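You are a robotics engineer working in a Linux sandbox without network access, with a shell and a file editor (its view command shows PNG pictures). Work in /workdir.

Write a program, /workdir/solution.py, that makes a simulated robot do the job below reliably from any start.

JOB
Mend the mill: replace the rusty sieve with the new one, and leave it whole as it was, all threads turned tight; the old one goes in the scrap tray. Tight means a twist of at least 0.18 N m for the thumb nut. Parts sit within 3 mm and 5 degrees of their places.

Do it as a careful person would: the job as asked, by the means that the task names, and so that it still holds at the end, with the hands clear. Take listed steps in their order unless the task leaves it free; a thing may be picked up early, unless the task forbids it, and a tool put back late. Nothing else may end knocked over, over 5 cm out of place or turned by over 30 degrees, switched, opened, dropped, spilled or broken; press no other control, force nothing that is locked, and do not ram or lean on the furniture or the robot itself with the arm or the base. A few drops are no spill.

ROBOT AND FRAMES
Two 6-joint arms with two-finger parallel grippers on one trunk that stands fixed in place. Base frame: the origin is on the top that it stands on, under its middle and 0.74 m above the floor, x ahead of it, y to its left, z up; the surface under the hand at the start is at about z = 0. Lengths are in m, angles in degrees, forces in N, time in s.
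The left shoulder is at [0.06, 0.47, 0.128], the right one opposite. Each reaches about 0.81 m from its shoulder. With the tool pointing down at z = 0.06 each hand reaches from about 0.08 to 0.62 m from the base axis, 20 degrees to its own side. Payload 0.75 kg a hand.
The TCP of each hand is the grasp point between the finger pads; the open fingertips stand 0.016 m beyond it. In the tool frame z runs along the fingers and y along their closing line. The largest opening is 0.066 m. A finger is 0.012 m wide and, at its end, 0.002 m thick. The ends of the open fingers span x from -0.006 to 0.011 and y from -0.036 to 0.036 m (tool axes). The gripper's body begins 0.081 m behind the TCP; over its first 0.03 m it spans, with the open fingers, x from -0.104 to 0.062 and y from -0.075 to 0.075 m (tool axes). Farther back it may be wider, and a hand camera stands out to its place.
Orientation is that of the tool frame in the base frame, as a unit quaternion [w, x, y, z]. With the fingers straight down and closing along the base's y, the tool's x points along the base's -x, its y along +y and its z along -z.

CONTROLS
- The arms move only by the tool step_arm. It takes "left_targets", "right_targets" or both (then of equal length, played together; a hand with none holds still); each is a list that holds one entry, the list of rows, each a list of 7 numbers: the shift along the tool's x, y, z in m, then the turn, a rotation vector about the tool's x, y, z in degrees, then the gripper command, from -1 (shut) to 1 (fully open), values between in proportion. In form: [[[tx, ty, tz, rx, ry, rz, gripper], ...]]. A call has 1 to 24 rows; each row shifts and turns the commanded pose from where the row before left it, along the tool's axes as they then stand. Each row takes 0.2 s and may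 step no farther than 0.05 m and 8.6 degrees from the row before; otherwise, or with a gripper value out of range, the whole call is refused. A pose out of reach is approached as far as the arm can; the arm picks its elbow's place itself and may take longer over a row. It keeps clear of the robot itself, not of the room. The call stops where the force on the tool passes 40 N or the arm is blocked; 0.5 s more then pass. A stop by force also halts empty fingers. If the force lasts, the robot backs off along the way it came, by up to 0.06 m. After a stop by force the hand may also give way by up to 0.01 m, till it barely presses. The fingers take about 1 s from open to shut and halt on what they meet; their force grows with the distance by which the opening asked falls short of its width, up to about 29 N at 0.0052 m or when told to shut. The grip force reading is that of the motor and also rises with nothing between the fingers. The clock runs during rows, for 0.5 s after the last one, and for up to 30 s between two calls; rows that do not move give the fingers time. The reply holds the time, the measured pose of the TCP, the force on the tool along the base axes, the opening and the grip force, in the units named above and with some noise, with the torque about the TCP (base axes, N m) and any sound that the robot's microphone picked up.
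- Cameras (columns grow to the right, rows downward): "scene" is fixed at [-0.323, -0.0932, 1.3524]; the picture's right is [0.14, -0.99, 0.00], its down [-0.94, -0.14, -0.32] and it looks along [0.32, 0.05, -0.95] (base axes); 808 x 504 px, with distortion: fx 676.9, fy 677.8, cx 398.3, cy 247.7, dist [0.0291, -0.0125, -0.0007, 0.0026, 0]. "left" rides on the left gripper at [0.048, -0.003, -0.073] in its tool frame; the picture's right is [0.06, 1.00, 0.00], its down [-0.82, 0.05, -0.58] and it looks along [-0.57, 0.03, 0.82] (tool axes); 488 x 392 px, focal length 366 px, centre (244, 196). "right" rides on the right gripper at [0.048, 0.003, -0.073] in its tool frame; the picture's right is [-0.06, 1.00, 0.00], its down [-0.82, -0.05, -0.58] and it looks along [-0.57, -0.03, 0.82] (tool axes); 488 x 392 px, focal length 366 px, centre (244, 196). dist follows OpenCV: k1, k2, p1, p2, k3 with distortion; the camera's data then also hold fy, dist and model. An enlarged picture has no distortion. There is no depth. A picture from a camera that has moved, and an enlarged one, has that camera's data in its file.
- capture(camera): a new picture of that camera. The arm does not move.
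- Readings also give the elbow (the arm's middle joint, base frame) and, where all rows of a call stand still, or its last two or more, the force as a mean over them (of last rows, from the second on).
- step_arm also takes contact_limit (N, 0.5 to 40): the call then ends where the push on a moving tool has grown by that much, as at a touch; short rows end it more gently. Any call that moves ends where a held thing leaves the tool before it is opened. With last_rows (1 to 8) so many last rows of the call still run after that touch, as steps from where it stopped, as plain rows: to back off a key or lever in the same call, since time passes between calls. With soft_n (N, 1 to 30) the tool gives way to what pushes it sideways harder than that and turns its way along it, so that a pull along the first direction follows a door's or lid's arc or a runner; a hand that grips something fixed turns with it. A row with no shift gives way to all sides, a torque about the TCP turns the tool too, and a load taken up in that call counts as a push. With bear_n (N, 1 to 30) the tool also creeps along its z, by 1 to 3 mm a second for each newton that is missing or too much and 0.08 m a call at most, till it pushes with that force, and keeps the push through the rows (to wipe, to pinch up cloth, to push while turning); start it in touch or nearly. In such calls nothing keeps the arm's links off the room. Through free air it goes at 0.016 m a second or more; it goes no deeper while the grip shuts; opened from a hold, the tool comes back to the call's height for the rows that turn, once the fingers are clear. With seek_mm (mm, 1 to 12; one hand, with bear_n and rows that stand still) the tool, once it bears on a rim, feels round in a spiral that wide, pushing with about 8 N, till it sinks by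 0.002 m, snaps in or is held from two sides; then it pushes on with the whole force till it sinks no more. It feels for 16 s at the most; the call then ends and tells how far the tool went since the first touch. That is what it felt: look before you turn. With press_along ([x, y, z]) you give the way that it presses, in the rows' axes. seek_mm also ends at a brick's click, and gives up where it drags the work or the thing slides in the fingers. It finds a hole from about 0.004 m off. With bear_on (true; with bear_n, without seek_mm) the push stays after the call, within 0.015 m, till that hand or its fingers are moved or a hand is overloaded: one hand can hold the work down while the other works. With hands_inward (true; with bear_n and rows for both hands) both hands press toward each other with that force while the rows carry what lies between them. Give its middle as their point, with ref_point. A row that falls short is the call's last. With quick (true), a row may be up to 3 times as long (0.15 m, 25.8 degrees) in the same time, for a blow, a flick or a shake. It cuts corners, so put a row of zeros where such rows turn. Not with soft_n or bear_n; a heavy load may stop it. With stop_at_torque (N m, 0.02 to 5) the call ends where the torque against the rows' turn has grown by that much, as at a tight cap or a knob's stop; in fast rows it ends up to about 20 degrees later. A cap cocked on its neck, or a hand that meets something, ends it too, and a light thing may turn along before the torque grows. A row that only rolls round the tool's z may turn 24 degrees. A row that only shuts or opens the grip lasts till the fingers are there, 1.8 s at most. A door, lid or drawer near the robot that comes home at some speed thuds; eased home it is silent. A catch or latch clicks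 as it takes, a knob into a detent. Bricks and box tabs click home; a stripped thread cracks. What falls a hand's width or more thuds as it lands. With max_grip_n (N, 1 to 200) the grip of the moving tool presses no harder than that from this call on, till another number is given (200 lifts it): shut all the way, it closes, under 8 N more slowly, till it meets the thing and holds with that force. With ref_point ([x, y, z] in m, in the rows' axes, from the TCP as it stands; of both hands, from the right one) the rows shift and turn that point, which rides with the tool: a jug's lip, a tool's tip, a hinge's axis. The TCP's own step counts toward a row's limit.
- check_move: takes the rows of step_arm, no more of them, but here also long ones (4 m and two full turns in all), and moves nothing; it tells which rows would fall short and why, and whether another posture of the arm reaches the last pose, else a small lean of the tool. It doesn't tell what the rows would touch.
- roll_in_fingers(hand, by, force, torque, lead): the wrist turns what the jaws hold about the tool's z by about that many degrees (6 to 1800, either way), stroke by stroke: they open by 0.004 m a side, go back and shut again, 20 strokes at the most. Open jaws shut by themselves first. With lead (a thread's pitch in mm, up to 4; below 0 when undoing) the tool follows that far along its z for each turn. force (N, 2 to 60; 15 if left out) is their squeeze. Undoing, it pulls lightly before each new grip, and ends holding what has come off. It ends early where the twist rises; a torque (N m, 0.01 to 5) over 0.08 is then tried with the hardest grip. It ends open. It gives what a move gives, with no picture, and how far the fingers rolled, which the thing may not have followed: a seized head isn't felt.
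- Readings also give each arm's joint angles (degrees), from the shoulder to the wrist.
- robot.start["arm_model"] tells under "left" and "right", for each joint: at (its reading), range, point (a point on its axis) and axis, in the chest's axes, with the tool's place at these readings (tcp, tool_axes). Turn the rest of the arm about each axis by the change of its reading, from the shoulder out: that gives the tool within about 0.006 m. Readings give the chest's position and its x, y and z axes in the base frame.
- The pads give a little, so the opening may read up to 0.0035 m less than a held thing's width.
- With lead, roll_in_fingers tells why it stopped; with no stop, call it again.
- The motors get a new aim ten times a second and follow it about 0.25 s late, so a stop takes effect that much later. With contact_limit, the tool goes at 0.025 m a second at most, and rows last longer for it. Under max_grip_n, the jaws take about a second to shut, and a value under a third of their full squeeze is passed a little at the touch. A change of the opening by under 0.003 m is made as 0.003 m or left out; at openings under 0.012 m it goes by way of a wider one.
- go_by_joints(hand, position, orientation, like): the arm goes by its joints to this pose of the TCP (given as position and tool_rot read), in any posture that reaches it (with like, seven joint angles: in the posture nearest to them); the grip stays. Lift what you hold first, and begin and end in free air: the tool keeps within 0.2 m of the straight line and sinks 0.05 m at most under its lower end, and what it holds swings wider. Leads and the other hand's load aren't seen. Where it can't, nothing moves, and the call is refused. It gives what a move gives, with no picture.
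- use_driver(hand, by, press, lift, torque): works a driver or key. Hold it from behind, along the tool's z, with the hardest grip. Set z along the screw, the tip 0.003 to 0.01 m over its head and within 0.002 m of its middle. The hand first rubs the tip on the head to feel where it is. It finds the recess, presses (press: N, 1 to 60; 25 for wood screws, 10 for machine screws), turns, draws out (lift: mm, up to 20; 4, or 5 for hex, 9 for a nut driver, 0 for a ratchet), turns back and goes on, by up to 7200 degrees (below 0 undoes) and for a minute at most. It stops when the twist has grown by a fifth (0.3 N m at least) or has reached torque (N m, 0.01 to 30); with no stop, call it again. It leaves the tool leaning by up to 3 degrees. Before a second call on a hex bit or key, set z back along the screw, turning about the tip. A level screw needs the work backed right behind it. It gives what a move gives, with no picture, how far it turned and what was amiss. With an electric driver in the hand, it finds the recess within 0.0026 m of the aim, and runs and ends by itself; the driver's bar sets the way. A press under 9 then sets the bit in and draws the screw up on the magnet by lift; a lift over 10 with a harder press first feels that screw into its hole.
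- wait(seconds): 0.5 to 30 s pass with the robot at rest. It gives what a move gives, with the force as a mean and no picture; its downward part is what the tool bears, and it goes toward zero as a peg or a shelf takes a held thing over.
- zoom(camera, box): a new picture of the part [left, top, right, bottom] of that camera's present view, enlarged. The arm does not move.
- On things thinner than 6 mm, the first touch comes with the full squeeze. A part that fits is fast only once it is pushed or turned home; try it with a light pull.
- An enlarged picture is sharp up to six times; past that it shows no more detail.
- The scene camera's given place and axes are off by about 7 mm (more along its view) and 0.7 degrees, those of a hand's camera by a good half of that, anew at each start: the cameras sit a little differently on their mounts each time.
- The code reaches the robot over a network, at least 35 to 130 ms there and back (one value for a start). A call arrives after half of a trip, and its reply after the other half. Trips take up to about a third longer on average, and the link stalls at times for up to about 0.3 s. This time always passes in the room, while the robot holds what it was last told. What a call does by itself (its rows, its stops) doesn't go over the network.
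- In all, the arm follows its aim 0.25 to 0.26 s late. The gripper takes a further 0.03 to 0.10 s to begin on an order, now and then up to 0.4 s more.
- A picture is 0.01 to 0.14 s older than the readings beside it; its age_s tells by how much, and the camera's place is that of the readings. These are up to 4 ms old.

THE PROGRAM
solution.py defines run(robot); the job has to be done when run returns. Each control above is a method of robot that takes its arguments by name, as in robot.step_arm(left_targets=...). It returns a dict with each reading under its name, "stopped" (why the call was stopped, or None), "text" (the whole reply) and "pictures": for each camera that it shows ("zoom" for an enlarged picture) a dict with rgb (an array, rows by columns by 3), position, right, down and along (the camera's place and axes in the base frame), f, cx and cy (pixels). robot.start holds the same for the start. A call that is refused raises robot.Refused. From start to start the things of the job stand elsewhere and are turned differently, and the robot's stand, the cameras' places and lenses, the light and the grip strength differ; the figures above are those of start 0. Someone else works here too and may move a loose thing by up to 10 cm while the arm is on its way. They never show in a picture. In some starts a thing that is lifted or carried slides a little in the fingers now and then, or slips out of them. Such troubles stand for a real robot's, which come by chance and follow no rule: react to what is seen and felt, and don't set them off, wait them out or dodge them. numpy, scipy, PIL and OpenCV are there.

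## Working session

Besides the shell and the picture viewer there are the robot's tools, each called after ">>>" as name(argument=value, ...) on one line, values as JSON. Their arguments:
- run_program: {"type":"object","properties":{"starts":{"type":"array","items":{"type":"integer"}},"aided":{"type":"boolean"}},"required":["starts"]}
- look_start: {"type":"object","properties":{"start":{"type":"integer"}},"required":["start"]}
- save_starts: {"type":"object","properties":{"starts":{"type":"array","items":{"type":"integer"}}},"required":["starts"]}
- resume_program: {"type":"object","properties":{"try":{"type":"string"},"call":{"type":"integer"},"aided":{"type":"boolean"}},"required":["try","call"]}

Start 0 reads:
time_s: 0.0
left_position: [0.3106, 0.1713, 0.3057]
left_tool_rot: [-0.003, 0.001, 1.0, 0.004]
left_contact_force: [0.7, 0.1, -0.2]
left_ft_torque: [0.0, 0.03, -0.03]
left_gripper_width: 0.0661
left_grasp_force: 0.0
left_joint angles: [50.0, 9.1, 0.0, 63.3, 0.0, 108.3, 49.9]
left_elbow: [0.1278, 0.3892, 0.4151]
right_position: [0.3187, -0.155, 0.2645]
right_tool_rot: [-0.004, -0.001, 1.0, -0.003]
right_contact_force: [0.8, 0.2, -0.3]
right_ft_torque: [0.04, -0.04, -0.02]
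right_gripper_width: 0.0661
right_grasp_force: 0.0
right_joint angles: [50.5, 10.7, 0.0, 69.2, 0.1, 100.7, 50.4]
right_elbow: [0.1332, -0.382, 0.4119]
chest position: [-0.0002, -0.0001, 0.128]
chest axes: [[1.0, 0.0, 0.0], [0.0, 1.0, 0.0], [0.0, 0.0, 1.0]]
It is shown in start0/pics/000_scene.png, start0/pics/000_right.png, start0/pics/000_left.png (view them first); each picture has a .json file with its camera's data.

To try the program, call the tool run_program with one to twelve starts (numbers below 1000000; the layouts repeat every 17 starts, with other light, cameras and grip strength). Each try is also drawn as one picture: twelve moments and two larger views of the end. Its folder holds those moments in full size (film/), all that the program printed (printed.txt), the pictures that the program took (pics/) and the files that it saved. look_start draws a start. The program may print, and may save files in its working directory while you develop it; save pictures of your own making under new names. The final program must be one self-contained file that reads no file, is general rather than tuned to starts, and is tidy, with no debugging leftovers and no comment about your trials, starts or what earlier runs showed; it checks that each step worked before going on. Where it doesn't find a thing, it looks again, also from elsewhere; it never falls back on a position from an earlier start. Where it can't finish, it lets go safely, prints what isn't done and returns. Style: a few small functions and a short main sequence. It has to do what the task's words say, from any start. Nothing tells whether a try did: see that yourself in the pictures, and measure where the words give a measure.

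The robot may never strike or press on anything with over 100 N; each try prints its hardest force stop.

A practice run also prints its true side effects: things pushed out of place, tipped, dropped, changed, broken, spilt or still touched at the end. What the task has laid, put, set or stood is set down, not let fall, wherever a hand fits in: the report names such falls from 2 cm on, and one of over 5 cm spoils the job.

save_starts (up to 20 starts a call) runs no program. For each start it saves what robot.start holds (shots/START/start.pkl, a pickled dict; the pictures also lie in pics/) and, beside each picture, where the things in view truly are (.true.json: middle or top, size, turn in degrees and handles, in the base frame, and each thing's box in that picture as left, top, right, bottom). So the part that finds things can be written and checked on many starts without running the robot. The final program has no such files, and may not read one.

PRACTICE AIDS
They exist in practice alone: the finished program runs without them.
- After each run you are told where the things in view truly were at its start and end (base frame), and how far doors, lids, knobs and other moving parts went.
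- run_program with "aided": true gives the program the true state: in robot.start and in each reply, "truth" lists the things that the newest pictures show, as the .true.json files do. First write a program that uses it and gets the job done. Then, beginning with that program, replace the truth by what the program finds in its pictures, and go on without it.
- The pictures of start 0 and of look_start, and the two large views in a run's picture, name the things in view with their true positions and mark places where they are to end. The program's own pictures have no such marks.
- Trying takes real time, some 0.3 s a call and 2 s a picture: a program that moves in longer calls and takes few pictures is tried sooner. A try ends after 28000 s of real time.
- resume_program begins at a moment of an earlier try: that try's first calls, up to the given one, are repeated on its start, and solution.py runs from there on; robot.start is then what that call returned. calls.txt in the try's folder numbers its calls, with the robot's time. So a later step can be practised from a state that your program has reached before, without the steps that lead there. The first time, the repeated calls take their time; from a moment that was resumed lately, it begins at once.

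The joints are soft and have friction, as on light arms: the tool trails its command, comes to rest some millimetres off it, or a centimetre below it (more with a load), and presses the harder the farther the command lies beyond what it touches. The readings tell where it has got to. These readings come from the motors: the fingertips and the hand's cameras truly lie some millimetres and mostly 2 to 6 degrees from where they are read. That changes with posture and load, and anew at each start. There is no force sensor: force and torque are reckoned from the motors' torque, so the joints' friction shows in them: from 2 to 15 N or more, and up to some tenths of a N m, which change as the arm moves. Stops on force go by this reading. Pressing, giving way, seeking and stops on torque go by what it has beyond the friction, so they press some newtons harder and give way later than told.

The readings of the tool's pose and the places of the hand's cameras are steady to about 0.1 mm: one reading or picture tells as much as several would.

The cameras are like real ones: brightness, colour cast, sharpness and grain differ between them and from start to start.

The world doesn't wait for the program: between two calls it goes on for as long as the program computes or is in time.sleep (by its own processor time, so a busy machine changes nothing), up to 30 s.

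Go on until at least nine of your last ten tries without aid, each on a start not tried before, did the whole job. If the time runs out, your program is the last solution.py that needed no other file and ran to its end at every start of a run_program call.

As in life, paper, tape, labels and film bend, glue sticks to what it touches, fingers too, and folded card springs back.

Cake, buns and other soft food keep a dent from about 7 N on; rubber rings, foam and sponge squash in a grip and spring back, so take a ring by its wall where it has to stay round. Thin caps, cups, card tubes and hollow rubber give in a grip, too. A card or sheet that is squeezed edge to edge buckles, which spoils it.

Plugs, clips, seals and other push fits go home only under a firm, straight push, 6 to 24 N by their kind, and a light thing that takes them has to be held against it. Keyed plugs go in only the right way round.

```bash
cd /workdir; ls -laR . | head -50; cat start0/pics/*.json; nproc; python3 -c "import cv2, numpy, scipy; print(cv2.__version__, numpy.__version__, scipy.__version__)"
```

```text
.:
total 16
drwxr-xr-x  4 agent agent 4096 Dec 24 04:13 .
drwxr-xr-x 22 root  root  4096 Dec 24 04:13 ..
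drwxr-xr-x  2 agent agent 4096 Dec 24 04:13 pics
drwxr-xr-x  3 agent agent 4096 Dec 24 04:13 start0

./pics:
total 8
drwxr-xr-x 2 agent agent 4096 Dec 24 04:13 .
drwxr-xr-x 4 agent agent 4096 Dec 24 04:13 ..

./start0:
total 12
drwxr-xr-x 3 agent agent 4096 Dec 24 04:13 .
drwxr-xr-x 4 agent agent 4096 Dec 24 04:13 ..
drwxr-xr-x 2 agent agent 4096 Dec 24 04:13 pics

./start0/pics:
total 1000
drwxr-xr-x 2 agent agent   4096 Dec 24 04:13 .
drwxr-xr-x 3 agent agent   4096 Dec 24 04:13 ..
-rw-r--r-- 1 agent agent    198 Jan  1  1970 000_left.json
-rw-r--r-- 1 agent agent 275487 Jan  1  1970 000_left.png
-rw-r--r-- 1 agent agent    199 Jan  1  1970 000_right.json
-rw-r--r-- 1 agent agent 221500 Jan  1  1970 000_right.png
-rw-r--r-- 1 agent agent    276 Jan  1  1970 000_scene.json
-rw-r--r-- 1 agent agent 498848 Jan  1  1970 000_scene.png
{"position": [0.2629, 0.1681, 0.3804], "right": [-0.0595, 0.9981, 0.0102], "down": [0.8204, 0.0431, 0.5702], "along": [0.5687, 0.0423, -0.8214], "f": 366.5, "cx": 244.0, "cy": 196.0, "age_s": 0.033}{"position": [0.272, -0.1521, 0.3382], "right": [0.0571, 0.9984, -0.0066], "down": [0.8212, -0.0432, 0.569], "along": [0.5678, -0.0379, -0.8223], "f": 366.5, "cx": 244.0, "cy": 196.0, "age_s": 0.029}{"position": [-0.323, -0.0932, 1.3524], "right": [0.1449, -0.9894, 0.0], "down": [-0.9373, -0.1373, -0.3203], "along": [0.317, 0.0464, -0.9473], "f": 676.9, "cx": 398.3, "cy": 247.7, "fy": 677.8, "dist": [0.0291, -0.0125, -0.0007, 0.0026, 0], "model": "radial", "age_s": 0.03}2
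4.12.0 2.3.5 1.16.1
```

View /workdir/start0/pics/000_scene.png

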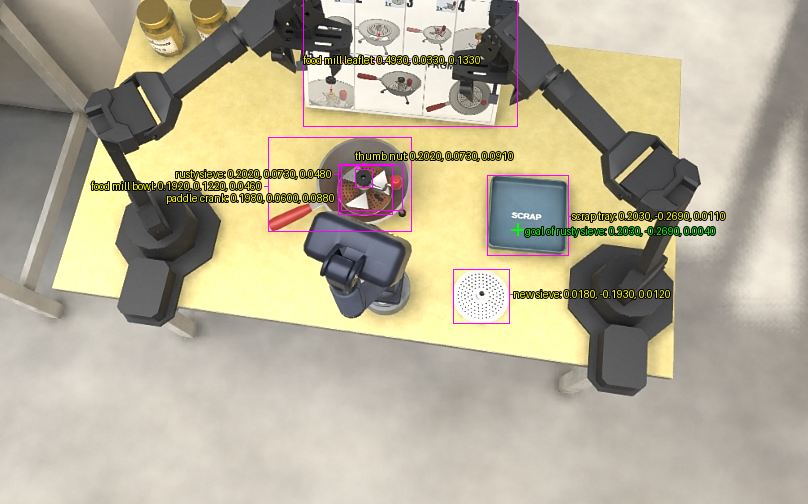

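View /workdir/start0/pics/000_right.png

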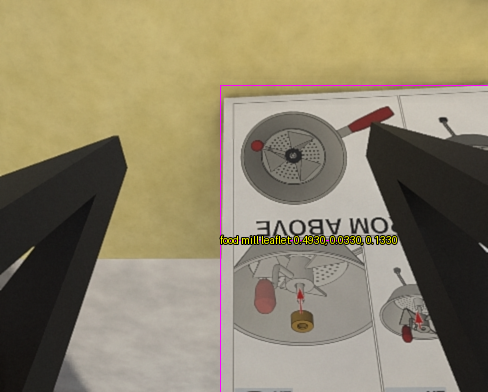

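View /workdir/start0/pics/000_left.png

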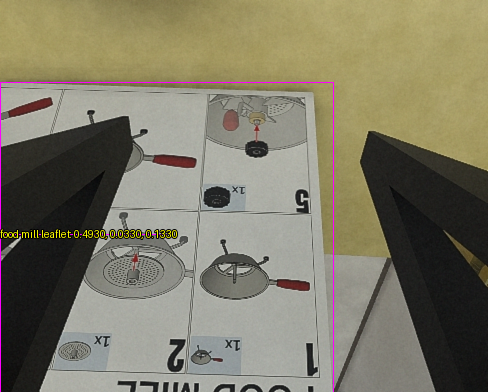

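>>> save_starts(starts=[0,1,2,3,4,5,6,7,8,9,10,11,12,13,14,15,16])

```text
shots/0: start.pkl, pics/000_scene.true.json, pics/000_right.true.json, pics/000_left.true.json
shots/1: start.pkl, pics/000_scene.true.json, pics/000_right.true.json, pics/000_left.true.json
shots/2: start.pkl, pics/000_scene.true.json, pics/000_right.true.json, pics/000_left.true.json
shots/3: start.pkl, pics/000_scene.true.json, pics/000_right.true.json, pics/000_left.true.json
shots/4: start.pkl, pics/000_scene.true.json, pics/000_right.true.json, pics/000_left.true.json
shots/5: start.pkl, pics/000_scene.true.json, pics/000_right.true.json, pics/000_left.true.json
shots/6: start.pkl, pics/000_scene.true.json, pics/000_right.true.json, pics/000_left.true.json
shots/7: start.pkl, pics/000_scene.true.json, pics/000_right.true.json, pics/000_left.true.json
shots/8: start.pkl, pics/000_scene.true.json, pics/000_right.true.json, pics/000_left.true.json
shots/9: start.pkl, pics/000_scene.true.json, pics/000_right.true.json, pics/000_left.true.json
shots/10: start.pkl, pics/000_scene.true.json, pics/000_right.true.json, pics/000_left.true.json
shots/11: start.pkl, pics/000_scene.true.json, pics/000_right.true.json, pics/000_left.true.json
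shots/12: start.pkl, pics/000_scene.true.json, pics/000_right.true.json, pics/000_left.true.json
shots/13: start.pkl, pics/000_scene.true.json, pics/000_right.true.json, pics/000_left.true.json
shots/14: start.pkl, pics/000_scene.true.json, pics/000_right.true.json, pics/000_left.true.json
shots/15: start.pkl, pics/000_scene.true.json, pics/000_right.true.json, pics/000_left.true.json
shots/16: start.pkl, pics/000_scene.true.json, pics/000_right.true.json, pics/000_left.true.json
```

>>> look_start(start=1)

```text
time_s: 0.0
left_position: [0.3285, 0.1338, 0.2643]
left_tool_rot: [-0.004, 0.001, 1.0, 0.004]
left_contact_force: [-0.9, 0.7, -0.6]
left_ft_torque: [0.0, -0.02, 0.05]
left_gripper_width: 0.066
left_grasp_force: 0.0
left_joint angles: [51.4, 15.9, 0.0, 61.9, 0.0, 102.9, 51.2]
left_elbow: [0.147, 0.3609, 0.4001]
right_position: [0.3026, -0.1838, 0.2647]
right_tool_rot: [-0.004, 0.0, 1.0, -0.003]
right_contact_force: [0.2, -0.5, -0.1]
right_ft_torque: [0.01, -0.03, -0.03]
right_gripper_width: 0.066
right_grasp_force: 0.0
right_joint angles: [49.7, 4.0, 0.0, 78.1, 0.1, 98.6, 49.6]
right_elbow: [0.1122, -0.4088, 0.423]
chest position: [-0.0001, 0.0, 0.1281]
chest axes: [[1.0, -0.0002, 0.0], [0.0002, 1.0, 0.0], [0.0, 0.0, 1.0]]
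pictures: runs/002_start1/pics/000_scene.png, runs/002_start1/pics/000_right.png, runs/002_start1/pics/000_left.png
```

```bash
cd /workdir; cat shots/0/pics/000_scene.true.json; echo; python3 -c "
import pickle
d=pickle.load(open('shots/0/start.pkl','rb'))
for k,v in d.items():
    if k!='pictures': print(k,':',v)
for k,v in d['pictures'].items(): print(k,{a:(b if a!='rgb' else b.shape) for a,b in v.items()})
"
```

```text
{"time_s": 0.0, "things": [{"name": "food mill bowl", "centre": [0.192, 0.122, 0.046], "size": [0.289, 0.194, 0.091], "yaw": -80.0, "tilt": 0, "foot_top_z": [0.0, 0.091], "box": [268, 137, 411, 231]}, {"name": "new sieve", "centre": [0.018, -0.193, 0.012], "size": [0.113, 0.113, 0.024], "yaw": -113.0, "tilt": 0, "foot_top_z": [0.0, 0.024], "box": [453, 269, 509, 323]}, {"name": "paddle crank", "centre": [0.198, 0.06, 0.088], "size": [0.134, 0.095, 0.096], "yaw": -100.0, "tilt": 0, "foot_top_z": [0.04, 0.136], "box": [341, 165, 402, 210]}, {"name": "thumb nut", "centre": [0.202, 0.073, 0.091], "size": [0.032, 0.032, 0.019], "yaw": -80.0, "tilt": 0, "foot_top_z": [0.082, 0.101], "box": [355, 169, 372, 187]}, {"name": "rusty sieve", "centre": [0.202, 0.073, 0.048], "size": [0.113, 0.113, 0.024], "yaw": -80.0, "tilt": 0, "foot_top_z": [0.036, 0.06], "box": [338, 164, 392, 214]}, {"name": "scrap", "top": [0.203, -0.269, 0.004], "size": [0.154, 0.154], "yaw": -87.0}, {"name": "food mill leaflet", "centre": [0.493, 0.033, 0.133], "size": [0.42, 0.193, 0.265], "yaw": -88.0, "tilt": 0, "foot_top_z": [0.0, 0.265], "box": [303, -11, 517, 126]}, {"name": "scrap tray", "centre": [0.203, -0.269, 0.011], "size": [0.16, 0.16, 0.022], "yaw": -87.0, "tilt": 0, "foot_top_z": [0.0, 0.022], "box": [487, 175, 568, 255]}]}
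stopped : None
text : time_s: 0.0
left_position: [0.3106, 0.1713, 0.3057]
left_tool_rot: [-0.003, 0.001, 1.0, 0.004]
left_contact_force: [0.7, 0.1, -0.2]
left_ft_torque: [0.0, 0.03, -0.03]
left_gripper_width: 0.0661
left_grasp_force: 0.0
left_joint angles: [50.0, 9.1, 0.0, 63.3, 0.0, 108.3, 49.9]
left_elbow: [0.1278, 0.3892, 0.4151]
right_position: [0.3187, -0.155, 0.2645]
right_tool_rot: [-0.004, -0.001, 1.0, -0.003]
right_contact_force: [0.8, 0.2, -0.3]
right_ft_torque: [0.04, -0.04, -0.02]
right_gripper_width: 0.0661
right_grasp_force: 0.0
right_joint angles: [50.5, 10.7, 0.0, 69.2, 0.1, 100.7, 50.4]
right_elbow: [0.1332, -0.382, 0.4119]
chest position: [-0.0002, -0.0001, 0.128]
chest axes: [[1.0, 0.0, 0.0], [0.0, 1.0, 0.0], [0.0, 0.0, 1.0]]
time_s : 0.0
left_position : [0.3106, 0.1713, 0.3057]
left_tool_rot : [-0.003, 0.001, 1.0, 0.004]
left_contact_force : [0.7, 0.1, -0.2]
left_ft_torque : [0.0, 0.03, -0.03]
left_gripper_width : 0.0661
left_grasp_force : 0.0
left_joint angles : [50.0, 9.1, 0.0, 63.3, 0.0, 108.3, 49.9]
left_elbow : [0.1278, 0.3892, 0.4151]
right_position : [0.3187, -0.155, 0.2645]
right_tool_rot : [-0.004, -0.001, 1.0, -0.003]
right_contact_force : [0.8, 0.2, -0.3]
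right_ft_torque : [0.04, -0.04, -0.02]
right_gripper_width : 0.0661
right_grasp_force : 0.0
right_joint angles : [50.5, 10.7, 0.0, 69.2, 0.1, 100.7, 50.4]
right_elbow : [0.1332, -0.382, 0.4119]
chest position : [-0.0002, -0.0001, 0.128]
chest axes : [[1.0, 0.0, 0.0], [0.0, 1.0, 0.0], [0.0, 0.0, 1.0]]
arm_model : {'left': {'at': [50.02, 9.11, 0.0, 63.3, 0.0, 108.28, 49.9], 'range': [[-175.0, 175.0], [-104.0, 70.0], [0.0, 0.0], [2.0, 178.0], [-175.0, 175.0], [-105.0, 126.0], [-175.0, 175.0]], 'point': [[0.06, 0.47, -0.048], [0.06, 0.47, 0.0], [0.06, 0.47, 0.0], [0.1283, 0.3886, 0.2868], [0.2508, 0.2425, 0.3473], [0.312, 0.1694, 0.3775], [0.3112, 0.1704, 0.2728]], 'axis': [[0.0, 0.0, -1.0], [0.7663, 0.6425, 0.0], [0.0, 0.0, 0.0], [0.7663, 0.6425, 0.0], [-0.6125, 0.7304, -0.3023], [0.7663, 0.6425, 0.0], [0.0077, -0.0091, 0.9999]], 'slides': [False, False, False, False, False, False, False], 'tcp': [0.3106, 0.1713, 0.1778], 'tool_axes': [[-1.0, 0.0013, 0.0069], [0.0014, 1.0, 0.0091], [-0.0069, 0.0091, -0.9999]]}, 'right': {'at': [50.55, 10.72, 0.0, 69.19, 0.13, 100.73, 50.43], 'range': [[-175.0, 175.0], [-104.0, 70.0], [0.0, 0.0], [2.0, 178.0], [-175.0, 175.0], [-105.0, 126.0], [-175.0, 175.0]], 'point': [[0.06, -0.47, -0.048], [0.06, -0.47, 0.0], [0.06, -0.47, 0.0], [0.1326, -0.3817, 0.2837], [0.2577, -0.2297, 0.3188], [0.3203, -0.1537, 0.3363], [0.3194, -0.1544, 0.2316]], 'axis': [[0.0, 0.0, 1.0], [-0.7722, 0.6354, 0.0], [0.0, 0.0, 0.0], [-0.7722, 0.6354, 0.0], [0.6256, 0.7602, 0.1752], [-0.7724, 0.6351, 0.0023], [-0.0089, -0.0071, -0.9999]], 'slides': [False, False, False, False, False, False, False], 'tcp': [0.3186, -0.1551, 0.1366], 'tool_axes': [[-1.0, -0.0016, 0.0081], [-0.0017, 1.0, -0.0071], [-0.0081, -0.0071, -0.9999]]}}
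scene {'position': array([-0.323 , -0.0932,  1.3524]), 'right': array([ 0.1449, -0.9894,  0.    ]), 'down': array([-0.9373, -0.1373, -0.3203]), 'along': array([ 0.317 ,  0.0464, -0.9473]), 'f': 676.9, 'cx': 398.3, 'cy': 247.7, 'fy': 677.8, 'dist': array([ 0.0291, -0.0125, -0.0007,  0.0026,  0.    ]), 'model': 'radial', 'age_s': 0.03, 'rgb': (504, 808, 3)}
right {'position': array([ 0.272 , -0.1521,  0.3382]), 'right': array([ 0.0571,  0.9984, -0.0066]), 'down': array([ 0.8212, -0.0432,  0.569 ]), 'along': array([ 0.5678, -0.0379, -0.8223]), 'f': 366.5, 'cx': 244.0, 'cy': 196.0, 'age_s': 0.029, 'rgb': (392, 488, 3)}
left {'position': array([0.2629, 0.1681, 0.3804]), 'right': array([-0.0595,  0.9981,  0.0102]), 'down': array([0.8204, 0.0431, 0.5702]), 'along': array([ 0.5687,  0.0423, -0.8214]), 'f': 366.5, 'cx': 244.0, 'cy': 196.0, 'age_s': 0.033, 'rgb': (392, 488, 3)}
```

View /workdir/runs/002_start1/pics/000_scene.png

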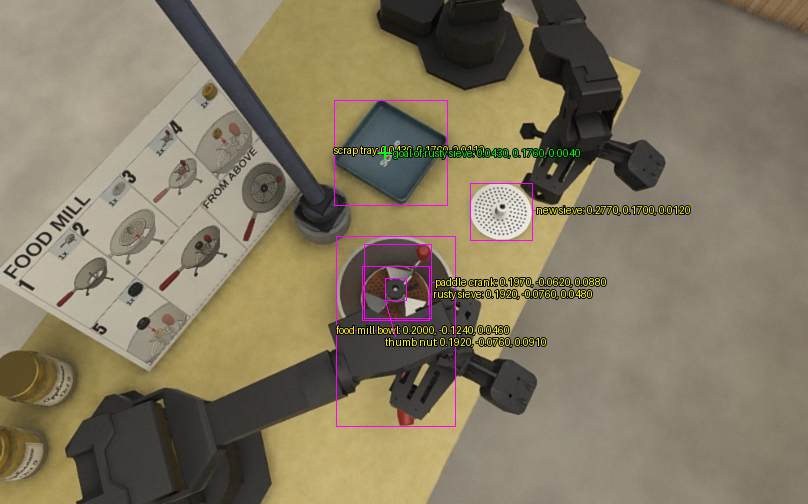

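```bash
cd /workdir; mkdir -p dev; cat > dev/sheet.py <<'E'
import pickle, json, numpy as np, cv2
ims=[]
for s in range(17):
    d=pickle.load(open(f'shots/{s}/start.pkl','rb'))
    p=d['pictures']['scene']
    im=p['rgb'][:,:,::-1].copy()
    cv2.putText(im,str(s),(10,40),0,1.2,(0,0,255),2)
    ims.append(cv2.resize(im,(808,504)))
    print(s,p['rgb'].shape,p['position'],p['along'],p['f'], d['pictures']['left']['rgb'].shape, d['pictures']['left']['f'],d['pictures']['right']['f'], 'dist' in d['pictures']['left'])
    print('   ',d['left_position'],d['right_position'],d['arm_model']['left']['point'][1],d['chest position'])
    seen={}
    for c in ['scene','left','right']:
        for t in json.load(open(f'shots/{s}/pics/000_{c}.true.json'))['things']:
            seen[t['name']]=t
    for n,t in seen.items():
        print('      ',n,t.get('centre',t.get('top')),t['size'],t['yaw'],t.get('foot_top_z'))
ims.append(np.zeros_like(ims[0]))
for k in range(3):
    a=ims[k*6:k*6+6]
    cv2.imwrite(f'dev/sheet{k}.png',np.vstack([np.hstack(a[i:i+2]) for i in (0,2,4)]))
E
python3 dev/sheet.py
```

```text
0 (504, 808, 3) [-0.323  -0.0932  1.3524] [ 0.317   0.0464 -0.9473] 676.9 (392, 488, 3) 366.5 366.5 False
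    [0.3106, 0.1713, 0.3057] [0.3187, -0.155, 0.2645] [0.06, 0.47, 0.0] [-0.0002, -0.0001, 0.128]
       food mill bowl [0.192, 0.122, 0.046] [0.289, 0.194, 0.091] -80.0 [0.0, 0.091]
       new sieve [0.018, -0.193, 0.012] [0.113, 0.113, 0.024] -113.0 [0.0, 0.024]
       paddle crank [0.198, 0.06, 0.088] [0.134, 0.095, 0.096] -100.0 [0.04, 0.136]
       thumb nut [0.202, 0.073, 0.091] [0.032, 0.032, 0.019] -80.0 [0.082, 0.101]
       rusty sieve [0.202, 0.073, 0.048] [0.113, 0.113, 0.024] -80.0 [0.036, 0.06]
       scrap [0.203, -0.269, 0.004] [0.154, 0.154] -87.0 None
       food mill leaflet [0.493, 0.033, 0.133] [0.42, 0.193, 0.265] -88.0 [0.0, 0.265]
       scrap tray [0.203, -0.269, 0.011] [0.16, 0.16, 0.022] -87.0 [0.0, 0.022]
1 (504, 808, 3) [ 0.3282 -0.304   1.054 ] [-0.1547  0.2915 -0.944 ] 618.5 (392, 488, 3) 366.5 366.5 False
    [0.3285, 0.1338, 0.2643] [0.3026, -0.1838, 0.2647] [0.06, 0.47, 0.0] [-0.0001, 0.0, 0.1281]
       food mill bowl [0.2, -0.124, 0.046] [0.289, 0.194, 0.091] 99.0 [0.0, 0.091]
       new sieve [0.277, 0.17, 0.012] [0.113, 0.113, 0.024] 75.0 [0.0, 0.024]
       paddle crank [0.197, -0.062, 0.088] [0.134, 0.095, 0.096] 79.0 [0.04, 0.136]
       thumb nut [0.192, -0.076, 0.091] [0.032, 0.032, 0.019] 99.0 [0.082, 0.101]
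       rusty sieve [0.192, -0.076, 0.048] [0.113, 0.113, 0.024] 99.0 [0.036, 0.06]
       scrap [0.043, 0.176, 0.004] [0.154, 0.154] 86.0 None
       scrap tray [0.043, 0.176, 0.011] [0.16, 0.16, 0.022] 86.0 [0.0, 0.022]
2 (504, 808, 3) [-0.1352 -0.0884  1.0657] [ 0.1989  0.0385 -0.9793] 607.3 (392, 488, 3) 366.5 366.5 False
    [0.2758, 0.0911, 0.2921] [0.3126, -0.1658, 0.2644] [0.06, 0.47, 0.0] [-0.0001, -0.0, 0.128]
       food mill bowl [0.207, 0.104, 0.046] [0.289, 0.194, 0.091] -104.0 [0.0, 0.091]
       new sieve [0.045, -0.201, 0.012] [0.113, 0.113, 0.024] -122.0 [0.0, 0.024]
       paddle crank [0.186, 0.046, 0.088] [0.134, 0.095, 0.096] -124.0 [0.04, 0.136]
       thumb nut [0.195, 0.056, 0.091] [0.032, 0.032, 0.019] -104.0 [0.082, 0.101]
       rusty sieve [0.195, 0.056, 0.048] [0.113, 0.113, 0.024] -104.0 [0.036, 0.06]
       scrap [0.243, -0.245, 0.004] [0.154, 0.154] -73.0 None
       food mill leaflet [0.464, 0.045, 0.133] [0.42, 0.193, 0.265] -93.0 [0.0, 0.265]
       scrap tray [0.243, -0.245, 0.011] [0.16, 0.16, 0.022] -73.0 [0.0, 0.022]
3 (504, 808, 3) [-0.1431 -0.0717  1.028 ] [ 0.2141  0.0399 -0.976 ] 528.3 (392, 488, 3) 366.5 366.5 False
    [0.3293, 0.1312, 0.2637] [0.3103, -0.172, 0.2638] [0.06, 0.47, 0.0] [-0.0001, 0.0001, 0.128]
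       food mill bowl [0.192, 0.084, 0.046] [0.289, 0.194, 0.091] -93.0 [0.0, 0.091]
       new sieve [0.009, -0.202, 0.012] [0.113, 0.113, 0.024] -96.0 [0.0, 0.024]
       paddle crank [0.184, 0.023, 0.088] [0.134, 0.095, 0.096] -113.0 [0.04, 0.136]
       thumb nut [0.191, 0.035, 0.091] [0.032, 0.032, 0.019] -93.0 [0.082, 0.101]
       rusty sieve [0.191, 0.035, 0.048] [0.113, 0.113, 0.024] -93.0 [0.036, 0.06]
       scrap [0.209, -0.186, 0.004] [0.154, 0.154] -79.0 None
       food mill leaflet [0.469, 0.018, 0.133] [0.42, 0.193, 0.265] -100.0 [0.0, 0.265]
       scrap tray [0.209, -0.186, 0.011] [0.16, 0.16, 0.022] -79.0 [0.0, 0.022]
4 (504, 808, 3) [-0.1252  0.1941  1.0406] [ 0.2896 -0.2554 -0.9225] 676.9 (392, 488, 3) 366.5 366.5 False
    [0.332, 0.1238, 0.2644] [0.3241, -0.144, 0.2868] [0.06, 0.47, 0.0] [0.0, -0.0001, 0.128]
       food mill bowl [0.21, 0.118, 0.046] [0.289, 0.194, 0.091] -88.0 [0.0, 0.091]
       new sieve [0.021, -0.238, 0.012] [0.113, 0.113, 0.024] -76.0 [0.0, 0.024]
       paddle crank [0.207, 0.056, 0.088] [0.134, 0.095, 0.096] -108.0 [0.04, 0.136]
       thumb nut [0.213, 0.069, 0.091] [0.032, 0.032, 0.019] -88.0 [0.082, 0.101]
       rusty sieve [0.213, 0.069, 0.048] [0.113, 0.113, 0.024] -88.0 [0.036, 0.06]
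       scrap [0.234, -0.237, 0.004] [0.154, 0.154] -54.0 None
       food mill leaflet [0.494, -0.037, 0.133] [0.42, 0.193, 0.265] -91.0 [0.0, 0.265]
       scrap tray [0.234, -0.237, 0.011] [0.16, 0.16, 0.022] -54.0 [0.0, 0.022]
5 (504, 808, 3) [-0.1689  0.2312  1.0145] [ 0.2659 -0.3079 -0.9135] 676.9 (392, 488, 3) 366.5 366.5 False
    [0.3249, 0.1419, 0.2641] [0.2713, -0.1025, 0.3024] [0.06, 0.47, 0.0] [0.0002, 0.0002, 0.128]
       food mill bowl [0.19, 0.113, 0.046] [0.289, 0.194, 0.091] -100.0 [0.0, 0.091]
       new sieve [0.034, -0.176, 0.012] [0.113, 0.113, 0.024] -125.0 [0.0, 0.024]
       paddle crank [0.174, 0.053, 0.088] [0.134, 0.095, 0.096] -120.0 [0.04, 0.136]
       thumb nut [0.182, 0.064, 0.091] [0.032, 0.032, 0.019] -100.0 [0.082, 0.101]
       rusty sieve [0.182, 0.064, 0.048] [0.113, 0.113, 0.024] -100.0 [0.036, 0.06]
       scrap [0.241, -0.196, 0.004] [0.154, 0.154] -63.0 None
       food mill leaflet [0.473, -0.013, 0.133] [0.42, 0.193, 0.265] -89.0 [0.0, 0.265]
       scrap tray [0.241, -0.196, 0.011] [0.16, 0.16, 0.022] -63.0 [0.0, 0.022]
6 (504, 808, 3) [-0.1138  0.0532  1.0246] [ 0.2552 -0.1535 -0.9546] 676.9 (392, 488, 3) 366.5 366.5 False
    [0.3199, 0.1536, 0.2641] [0.3165, -0.1596, 0.264] [0.06, 0.47, 0.0] [0.0001, 0.0001, 0.1281]
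       food mill bowl [0.201, 0.096, 0.046] [0.289, 0.194, 0.091] -111.0 [0.0, 0.091]
       new sieve [0.026, -0.171, 0.012] [0.113, 0.113, 0.024] -88.0 [0.0, 0.024]
       paddle crank [0.174, 0.04, 0.088] [0.134, 0.095, 0.096] -131.0 [0.04, 0.136]
       thumb nut [0.185, 0.049, 0.091] [0.032, 0.032, 0.019] -111.0 [0.082, 0.101]
       rusty sieve [0.185, 0.049, 0.048] [0.113, 0.113, 0.024] -111.0 [0.036, 0.06]
       scrap [0.213, -0.194, 0.004] [0.154, 0.154] -97.0 None
       food mill leaflet [0.478, 0.065, 0.133] [0.42, 0.193, 0.265] -85.0 [0.0, 0.265]
       scrap tray [0.213, -0.194, 0.011] [0.16, 0.16, 0.022] -97.0 [0.0, 0.022]
       canning jar [0.54, 0.47, 0.059] [0.078, 0.074, 0.118] -76.0 [0.0, 0.118]
7 (504, 808, 3) [-0.0651 -0.321   1.006 ] [ 0.1777  0.2506 -0.9516] 505.9 (392, 488, 3) 366.5 366.5 False
    [0.3449, 0.0846, 0.2631] [0.3813, -0.2952, 0.2648] [0.06, 0.47, 0.0] [-0.0001, -0.0001, 0.128]
       food mill bowl [0.19, 0.076, 0.046] [0.289, 0.194, 0.091] -101.0 [0.0, 0.091]
       new sieve [0.02, -0.232, 0.012] [0.113, 0.113, 0.024] -75.0 [0.0, 0.024]
       paddle crank [0.174, 0.016, 0.088] [0.134, 0.095, 0.096] -121.0 [0.04, 0.136]
       thumb nut [0.182, 0.027, 0.091] [0.032, 0.032, 0.019] -101.0 [0.082, 0.101]
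       rusty sieve [0.182, 0.027, 0.048] [0.113, 0.113, 0.024] -101.0 [0.036, 0.06]
       scrap [0.207, -0.268, 0.004] [0.154, 0.154] -94.0 None
       food mill leaflet [0.471, 0.029, 0.133] [0.42, 0.193, 0.265] -83.0 [0.0, 0.265]
       scrap tray [0.207, -0.268, 0.011] [0.16, 0.16, 0.022] -94.0 [0.0, 0.022]
8 (504, 808, 3) [-0.1878 -0.0369  1.1025] [ 0.3233  0.0273 -0.9459] 494.9 (392, 488, 3) 366.5 366.5 False
    [0.3972, 0.4696, 0.2856] [0.3234, -0.2659, 0.2901] [0.06, 0.47, 0.0] [0.0002, 0.0, 0.128]
       food mill bowl [0.189, 0.027, 0.046] [0.289, 0.194, 0.091] -94.0 [0.0, 0.091]
       new sieve [0.028, -0.201, 0.012] [0.113, 0.113, 0.024] -95.0 [0.0, 0.024]
       paddle crank [0.179, -0.034, 0.088] [0.134, 0.095, 0.096] -114.0 [0.04, 0.136]
       thumb nut [0.186, -0.022, 0.091] [0.032, 0.032, 0.019] -94.0 [0.082, 0.101]
       rusty sieve [0.186, -0.022, 0.048] [0.113, 0.113, 0.024] -94.0 [0.036, 0.06]
       scrap [0.217, -0.237, 0.004] [0.154, 0.154] -81.0 None
       canning jar [0.51, 0.58, 0.059] [0.078, 0.074, 0.118] -101.0 [0.0, 0.118]
       scrap tray [0.217, -0.237, 0.011] [0.16, 0.16, 0.022] -81.0 [0.0, 0.022]
       food mill leaflet [0.494, -0.067, 0.133] [0.42, 0.193, 0.265] -95.0 [0.0, 0.265]
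9 (504, 808, 3) [-0.4815 -0.5631  0.6661] [ 0.6102  0.589  -0.5299] 660.6 (392, 488, 3) 366.5 366.5 False
    [0.3059, 0.1796, 0.3022] [0.2854, -0.0521, 0.2634] [0.06, 0.47, 0.0] [0.0001, -0.0001, 0.1281]
       food mill bowl [0.18, 0.14, 0.046] [0.289, 0.194, 0.091] -83.0 [0.0, 0.091]
       new sieve [0.012, -0.18, 0.012] [0.113, 0.113, 0.024] -96.0 [0.0, 0.024]
       paddle crank [0.182, 0.078, 0.088] [0.134, 0.095, 0.096] -103.0 [0.04, 0.136]
       brass collar [0.187, 0.091, 0.076] [0.024, 0.024, 0.012] -83.0 [0.07, 0.082]
       thumb nut [0.187, 0.091, 0.091] [0.032, 0.032, 0.019] -83.0 [0.082, 0.101]
       rusty sieve [0.187, 0.091, 0.048] [0.113, 0.113, 0.024] -83.0 [0.036, 0.06]
       scrap [0.219, -0.243, 0.004] [0.154, 0.154] -113.0 None
       food mill leaflet [0.468, 0.115, 0.133] [0.42, 0.193, 0.265] -93.0 [0.0, 0.265]
       scrap tray [0.219, -0.243, 0.011] [0.16, 0.16, 0.022] -113.0 [0.0, 0.022]
       canning jar [0.54, 0.47, 0.059] [0.078, 0.074, 0.118] -76.0 [0.0, 0.118]
10 (504, 808, 3) [-0.1345  0.1823  1.007 ] [ 0.241  -0.2721 -0.9316] 676.9 (392, 488, 3) 366.5 366.5 False
    [0.3386, 0.1046, 0.2639] [0.3314, -0.1256, 0.2635] [0.06, 0.47, 0.0] [-0.0001, 0.0001, 0.1278]
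       food mill bowl [0.163, 0.092, 0.046] [0.289, 0.194, 0.091] -92.0 [0.0, 0.091]
       new sieve [0.005, -0.152, 0.012] [0.113, 0.113, 0.024] -91.0 [0.0, 0.024]
       paddle crank [0.156, 0.03, 0.088] [0.134, 0.095, 0.096] -112.0 [0.04, 0.136]
       thumb nut [0.163, 0.042, 0.091] [0.032, 0.032, 0.019] -92.0 [0.082, 0.101]
       rusty sieve [0.163, 0.042, 0.048] [0.113, 0.113, 0.024] -92.0 [0.036, 0.06]
       scrap [0.21, -0.209, 0.004] [0.154, 0.154] -83.0 None
       food mill leaflet [0.448, -0.065, 0.133] [0.42, 0.193, 0.265] -97.0 [0.0, 0.265]
       scrap tray [0.21, -0.209, 0.011] [0.16, 0.16, 0.022] -83.0 [0.0, 0.022]
11 (504, 808, 3) [-0.0763 -0.2417  1.02  ] [ 0.1718  0.1525 -0.9733] 600.8 (392, 488, 3) 366.5 366.5 False
    [0.286, 0.0496, 0.2632] [0.3453, -0.2369, 0.2651] [0.06, 0.47, 0.0] [0.0, 0.0001, 0.1283]
       food mill bowl [0.17, 0.072, 0.046] [0.289, 0.194, 0.091] -91.0 [0.0, 0.091]
       new sieve [0.073, -0.208, 0.012] [0.113, 0.113, 0.024] -76.0 [0.0, 0.024]
       paddle crank [0.164, 0.01, 0.088] [0.134, 0.095, 0.096] -111.0 [0.04, 0.136]
       thumb nut [0.171, 0.022, 0.091] [0.032, 0.032, 0.019] -91.0 [0.082, 0.101]
       rusty sieve [0.171, 0.022, 0.048] [0.113, 0.113, 0.024] -91.0 [0.036, 0.06]
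       scrap [0.241, -0.253, 0.004] [0.154, 0.154] -87.0 None
       food mill leaflet [0.454, 0.032, 0.133] [0.42, 0.193, 0.265] -85.0 [0.0, 0.265]
       scrap tray [0.241, -0.253, 0.011] [0.16, 0.16, 0.022] -87.0 [0.0, 0.022]
12 (504, 808, 3) [-0.2065  0.1401  1.3785] [ 0.2681 -0.1314 -0.9544] 676.9 (392, 488, 3) 366.5 366.5 False
    [0.3154, 0.1622, 0.2646] [0.3162, -0.1602, 0.2643] [0.06, 0.47, 0.0] [-0.0001, -0.0001, 0.1279]
       food mill bowl [0.159, 0.111, 0.046] [0.289, 0.194, 0.091] -90.0 [0.0, 0.091]
       new sieve [0.116, -0.245, 0.012] [0.113, 0.113, 0.024] -119.0 [0.0, 0.024]
       paddle crank [0.153, 0.049, 0.088] [0.134, 0.095, 0.096] -110.0 [0.04, 0.136]
       thumb nut [0.16, 0.062, 0.091] [0.032, 0.032, 0.019] -90.0 [0.082, 0.101]
       rusty sieve [0.16, 0.062, 0.048] [0.113, 0.113, 0.024] -90.0 [0.036, 0.06]
       scrap [0.326, -0.193, 0.004] [0.154, 0.154] -96.0 None
       food mill leaflet [0.453, 0.179, 0.133] [0.42, 0.193, 0.265] -87.0 [0.0, 0.265]
       scrap tray [0.326, -0.193, 0.011] [0.16, 0.16, 0.022] -96.0 [0.0, 0.022]
       canning jar [0.54, 0.47, 0.059] [0.078, 0.074, 0.118] -76.0 [0.0, 0.118]
13 (504, 808, 3) [-0.0609  0.1558  1.091 ] [ 0.251  -0.1433 -0.9573] 676.9 (392, 488, 3) 366.5 366.5 False
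    [0.3151, 0.1627, 0.2639] [0.3383, -0.1059, 0.2633] [0.06, 0.47, 0.0] [0.0001, -0.0001, 0.128]
       food mill bowl [0.216, 0.112, 0.046] [0.289, 0.194, 0.091] -80.0 [0.0, 0.091]
       new sieve [0.044, -0.167, 0.012] [0.113, 0.113, 0.024] -105.0 [0.0, 0.024]
       paddle crank [0.222, 0.05, 0.088] [0.134, 0.095, 0.096] -100.0 [0.04, 0.136]
       thumb nut [0.226, 0.064, 0.091] [0.032, 0.032, 0.019] -80.0 [0.082, 0.101]
       rusty sieve [0.226, 0.064, 0.048] [0.113, 0.113, 0.024] -80.0 [0.036, 0.06]
       scrap [0.227, -0.261, 0.004] [0.154, 0.154] -92.0 None
       food mill leaflet [0.486, 0.159, 0.133] [0.42, 0.193, 0.265] -92.0 [0.0, 0.265]
       scrap tray [0.227, -0.261, 0.011] [0.16, 0.16, 0.022] -92.0 [0.0, 0.022]
       canning jar [0.54, 0.47, 0.059] [0.078, 0.074, 0.118] -76.0 [0.0, 0.118]
14 (504, 808, 3) [-0.15  -0.027  1.198] [ 0.1912  0.0311 -0.9811] 545.9 (392, 488, 3) 366.5 366.5 False
    [0.2999, 0.4699, 0.3178] [0.2848, -0.307, 0.32] [0.06, 0.47, 0.0] [0.0001, -0.0001, 0.128]
       food mill bowl [0.201, -0.067, 0.046] [0.289, 0.194, 0.091] -99.0 [0.0, 0.091]
       new sieve [-0.006, -0.271, 0.012] [0.113, 0.113, 0.024] -88.0 [0.0, 0.024]
       paddle crank [0.187, -0.127, 0.088] [0.134, 0.095, 0.096] -119.0 [0.04, 0.136]
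       thumb nut [0.195, -0.116, 0.091] [0.032, 0.032, 0.019] -99.0 [0.082, 0.101]
       rusty sieve [0.195, -0.116, 0.048] [0.113, 0.113, 0.024] -99.0 [0.036, 0.06]
       scrap [0.225, -0.345, 0.004] [0.154, 0.154] -70.0 None
       scrap tray [0.225, -0.345, 0.011] [0.16, 0.16, 0.022] -70.0 [0.0, 0.022]
       canning jar [0.54, 0.37, 0.059] [0.078, 0.074, 0.118] -76.0 [0.0, 0.118]
15 (504, 808, 3) [-0.3485  0.4571  0.7918] [ 0.4465 -0.5649 -0.6939] 676.9 (392, 488, 3) 366.5 366.5 False
    [0.33, 0.1296, 0.264] [0.3301, -0.1279, 0.2634] [0.06, 0.47, 0.0] [0.0002, 0.0, 0.128]
       food mill bowl [0.214, 0.11, 0.046] [0.289, 0.194, 0.091] -71.0 [0.0, 0.091]
       new sieve [0.027, -0.187, 0.012] [0.113, 0.113, 0.024] -108.0 [0.0, 0.024]
       paddle crank [0.229, 0.05, 0.088] [0.134, 0.095, 0.096] -91.0 [0.04, 0.136]
       brass collar [0.231, 0.064, 0.076] [0.024, 0.024, 0.012] -71.0 [0.07, 0.082]
       thumb nut [0.231, 0.064, 0.091] [0.032, 0.032, 0.019] -71.0 [0.082, 0.101]
       rusty sieve [0.231, 0.064, 0.048] [0.113, 0.113, 0.024] -71.0 [0.036, 0.06]
       scrap [0.237, -0.225, 0.004] [0.154, 0.154] -97.0 None
       food mill leaflet [0.49, -0.03, 0.133] [0.42, 0.193, 0.265] -87.0 [0.0, 0.265]
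       scrap tray [0.237, -0.225, 0.011] [0.16, 0.16, 0.022] -97.0 [0.0, 0.022]
       canning jar [0.54, 0.47, 0.059] [0.078, 0.074, 0.118] -76.0 [0.0, 0.118]
16 (504, 808, 3) [-0.1246  0.1469  1.0635] [ 0.3437 -0.1425 -0.9282] 676.9 (392, 488, 3) 366.5 366.5 False
    [0.289, 0.0273, 0.2622] [0.3143, -0.2758, 0.2657] [0.06, 0.47, 0.0] [0.0002, -0.0, 0.1281]
       food mill bowl [0.21, 0.06, 0.046] [0.289, 0.194, 0.091] -77.0 [0.0, 0.091]
       new sieve [0.072, -0.261, 0.012] [0.113, 0.113, 0.024] -103.0 [0.0, 0.024]
       paddle crank [0.219, -0.002, 0.088] [0.134, 0.095, 0.096] -97.0 [0.04, 0.136]
       thumb nut [0.222, 0.012, 0.091] [0.032, 0.032, 0.019] -77.0 [0.082, 0.101]
       rusty sieve [0.222, 0.012, 0.048] [0.113, 0.113, 0.024] -77.0 [0.036, 0.06]
       scrap [0.283, -0.248, 0.004] [0.154, 0.154] -77.0 None
       scrap tray [0.283, -0.248, 0.011] [0.16, 0.16, 0.022] -77.0 [0.0, 0.022]
       food mill leaflet [0.49, 0.147, 0.133] [0.42, 0.193, 0.265] -93.0 [0.0, 0.265]
```

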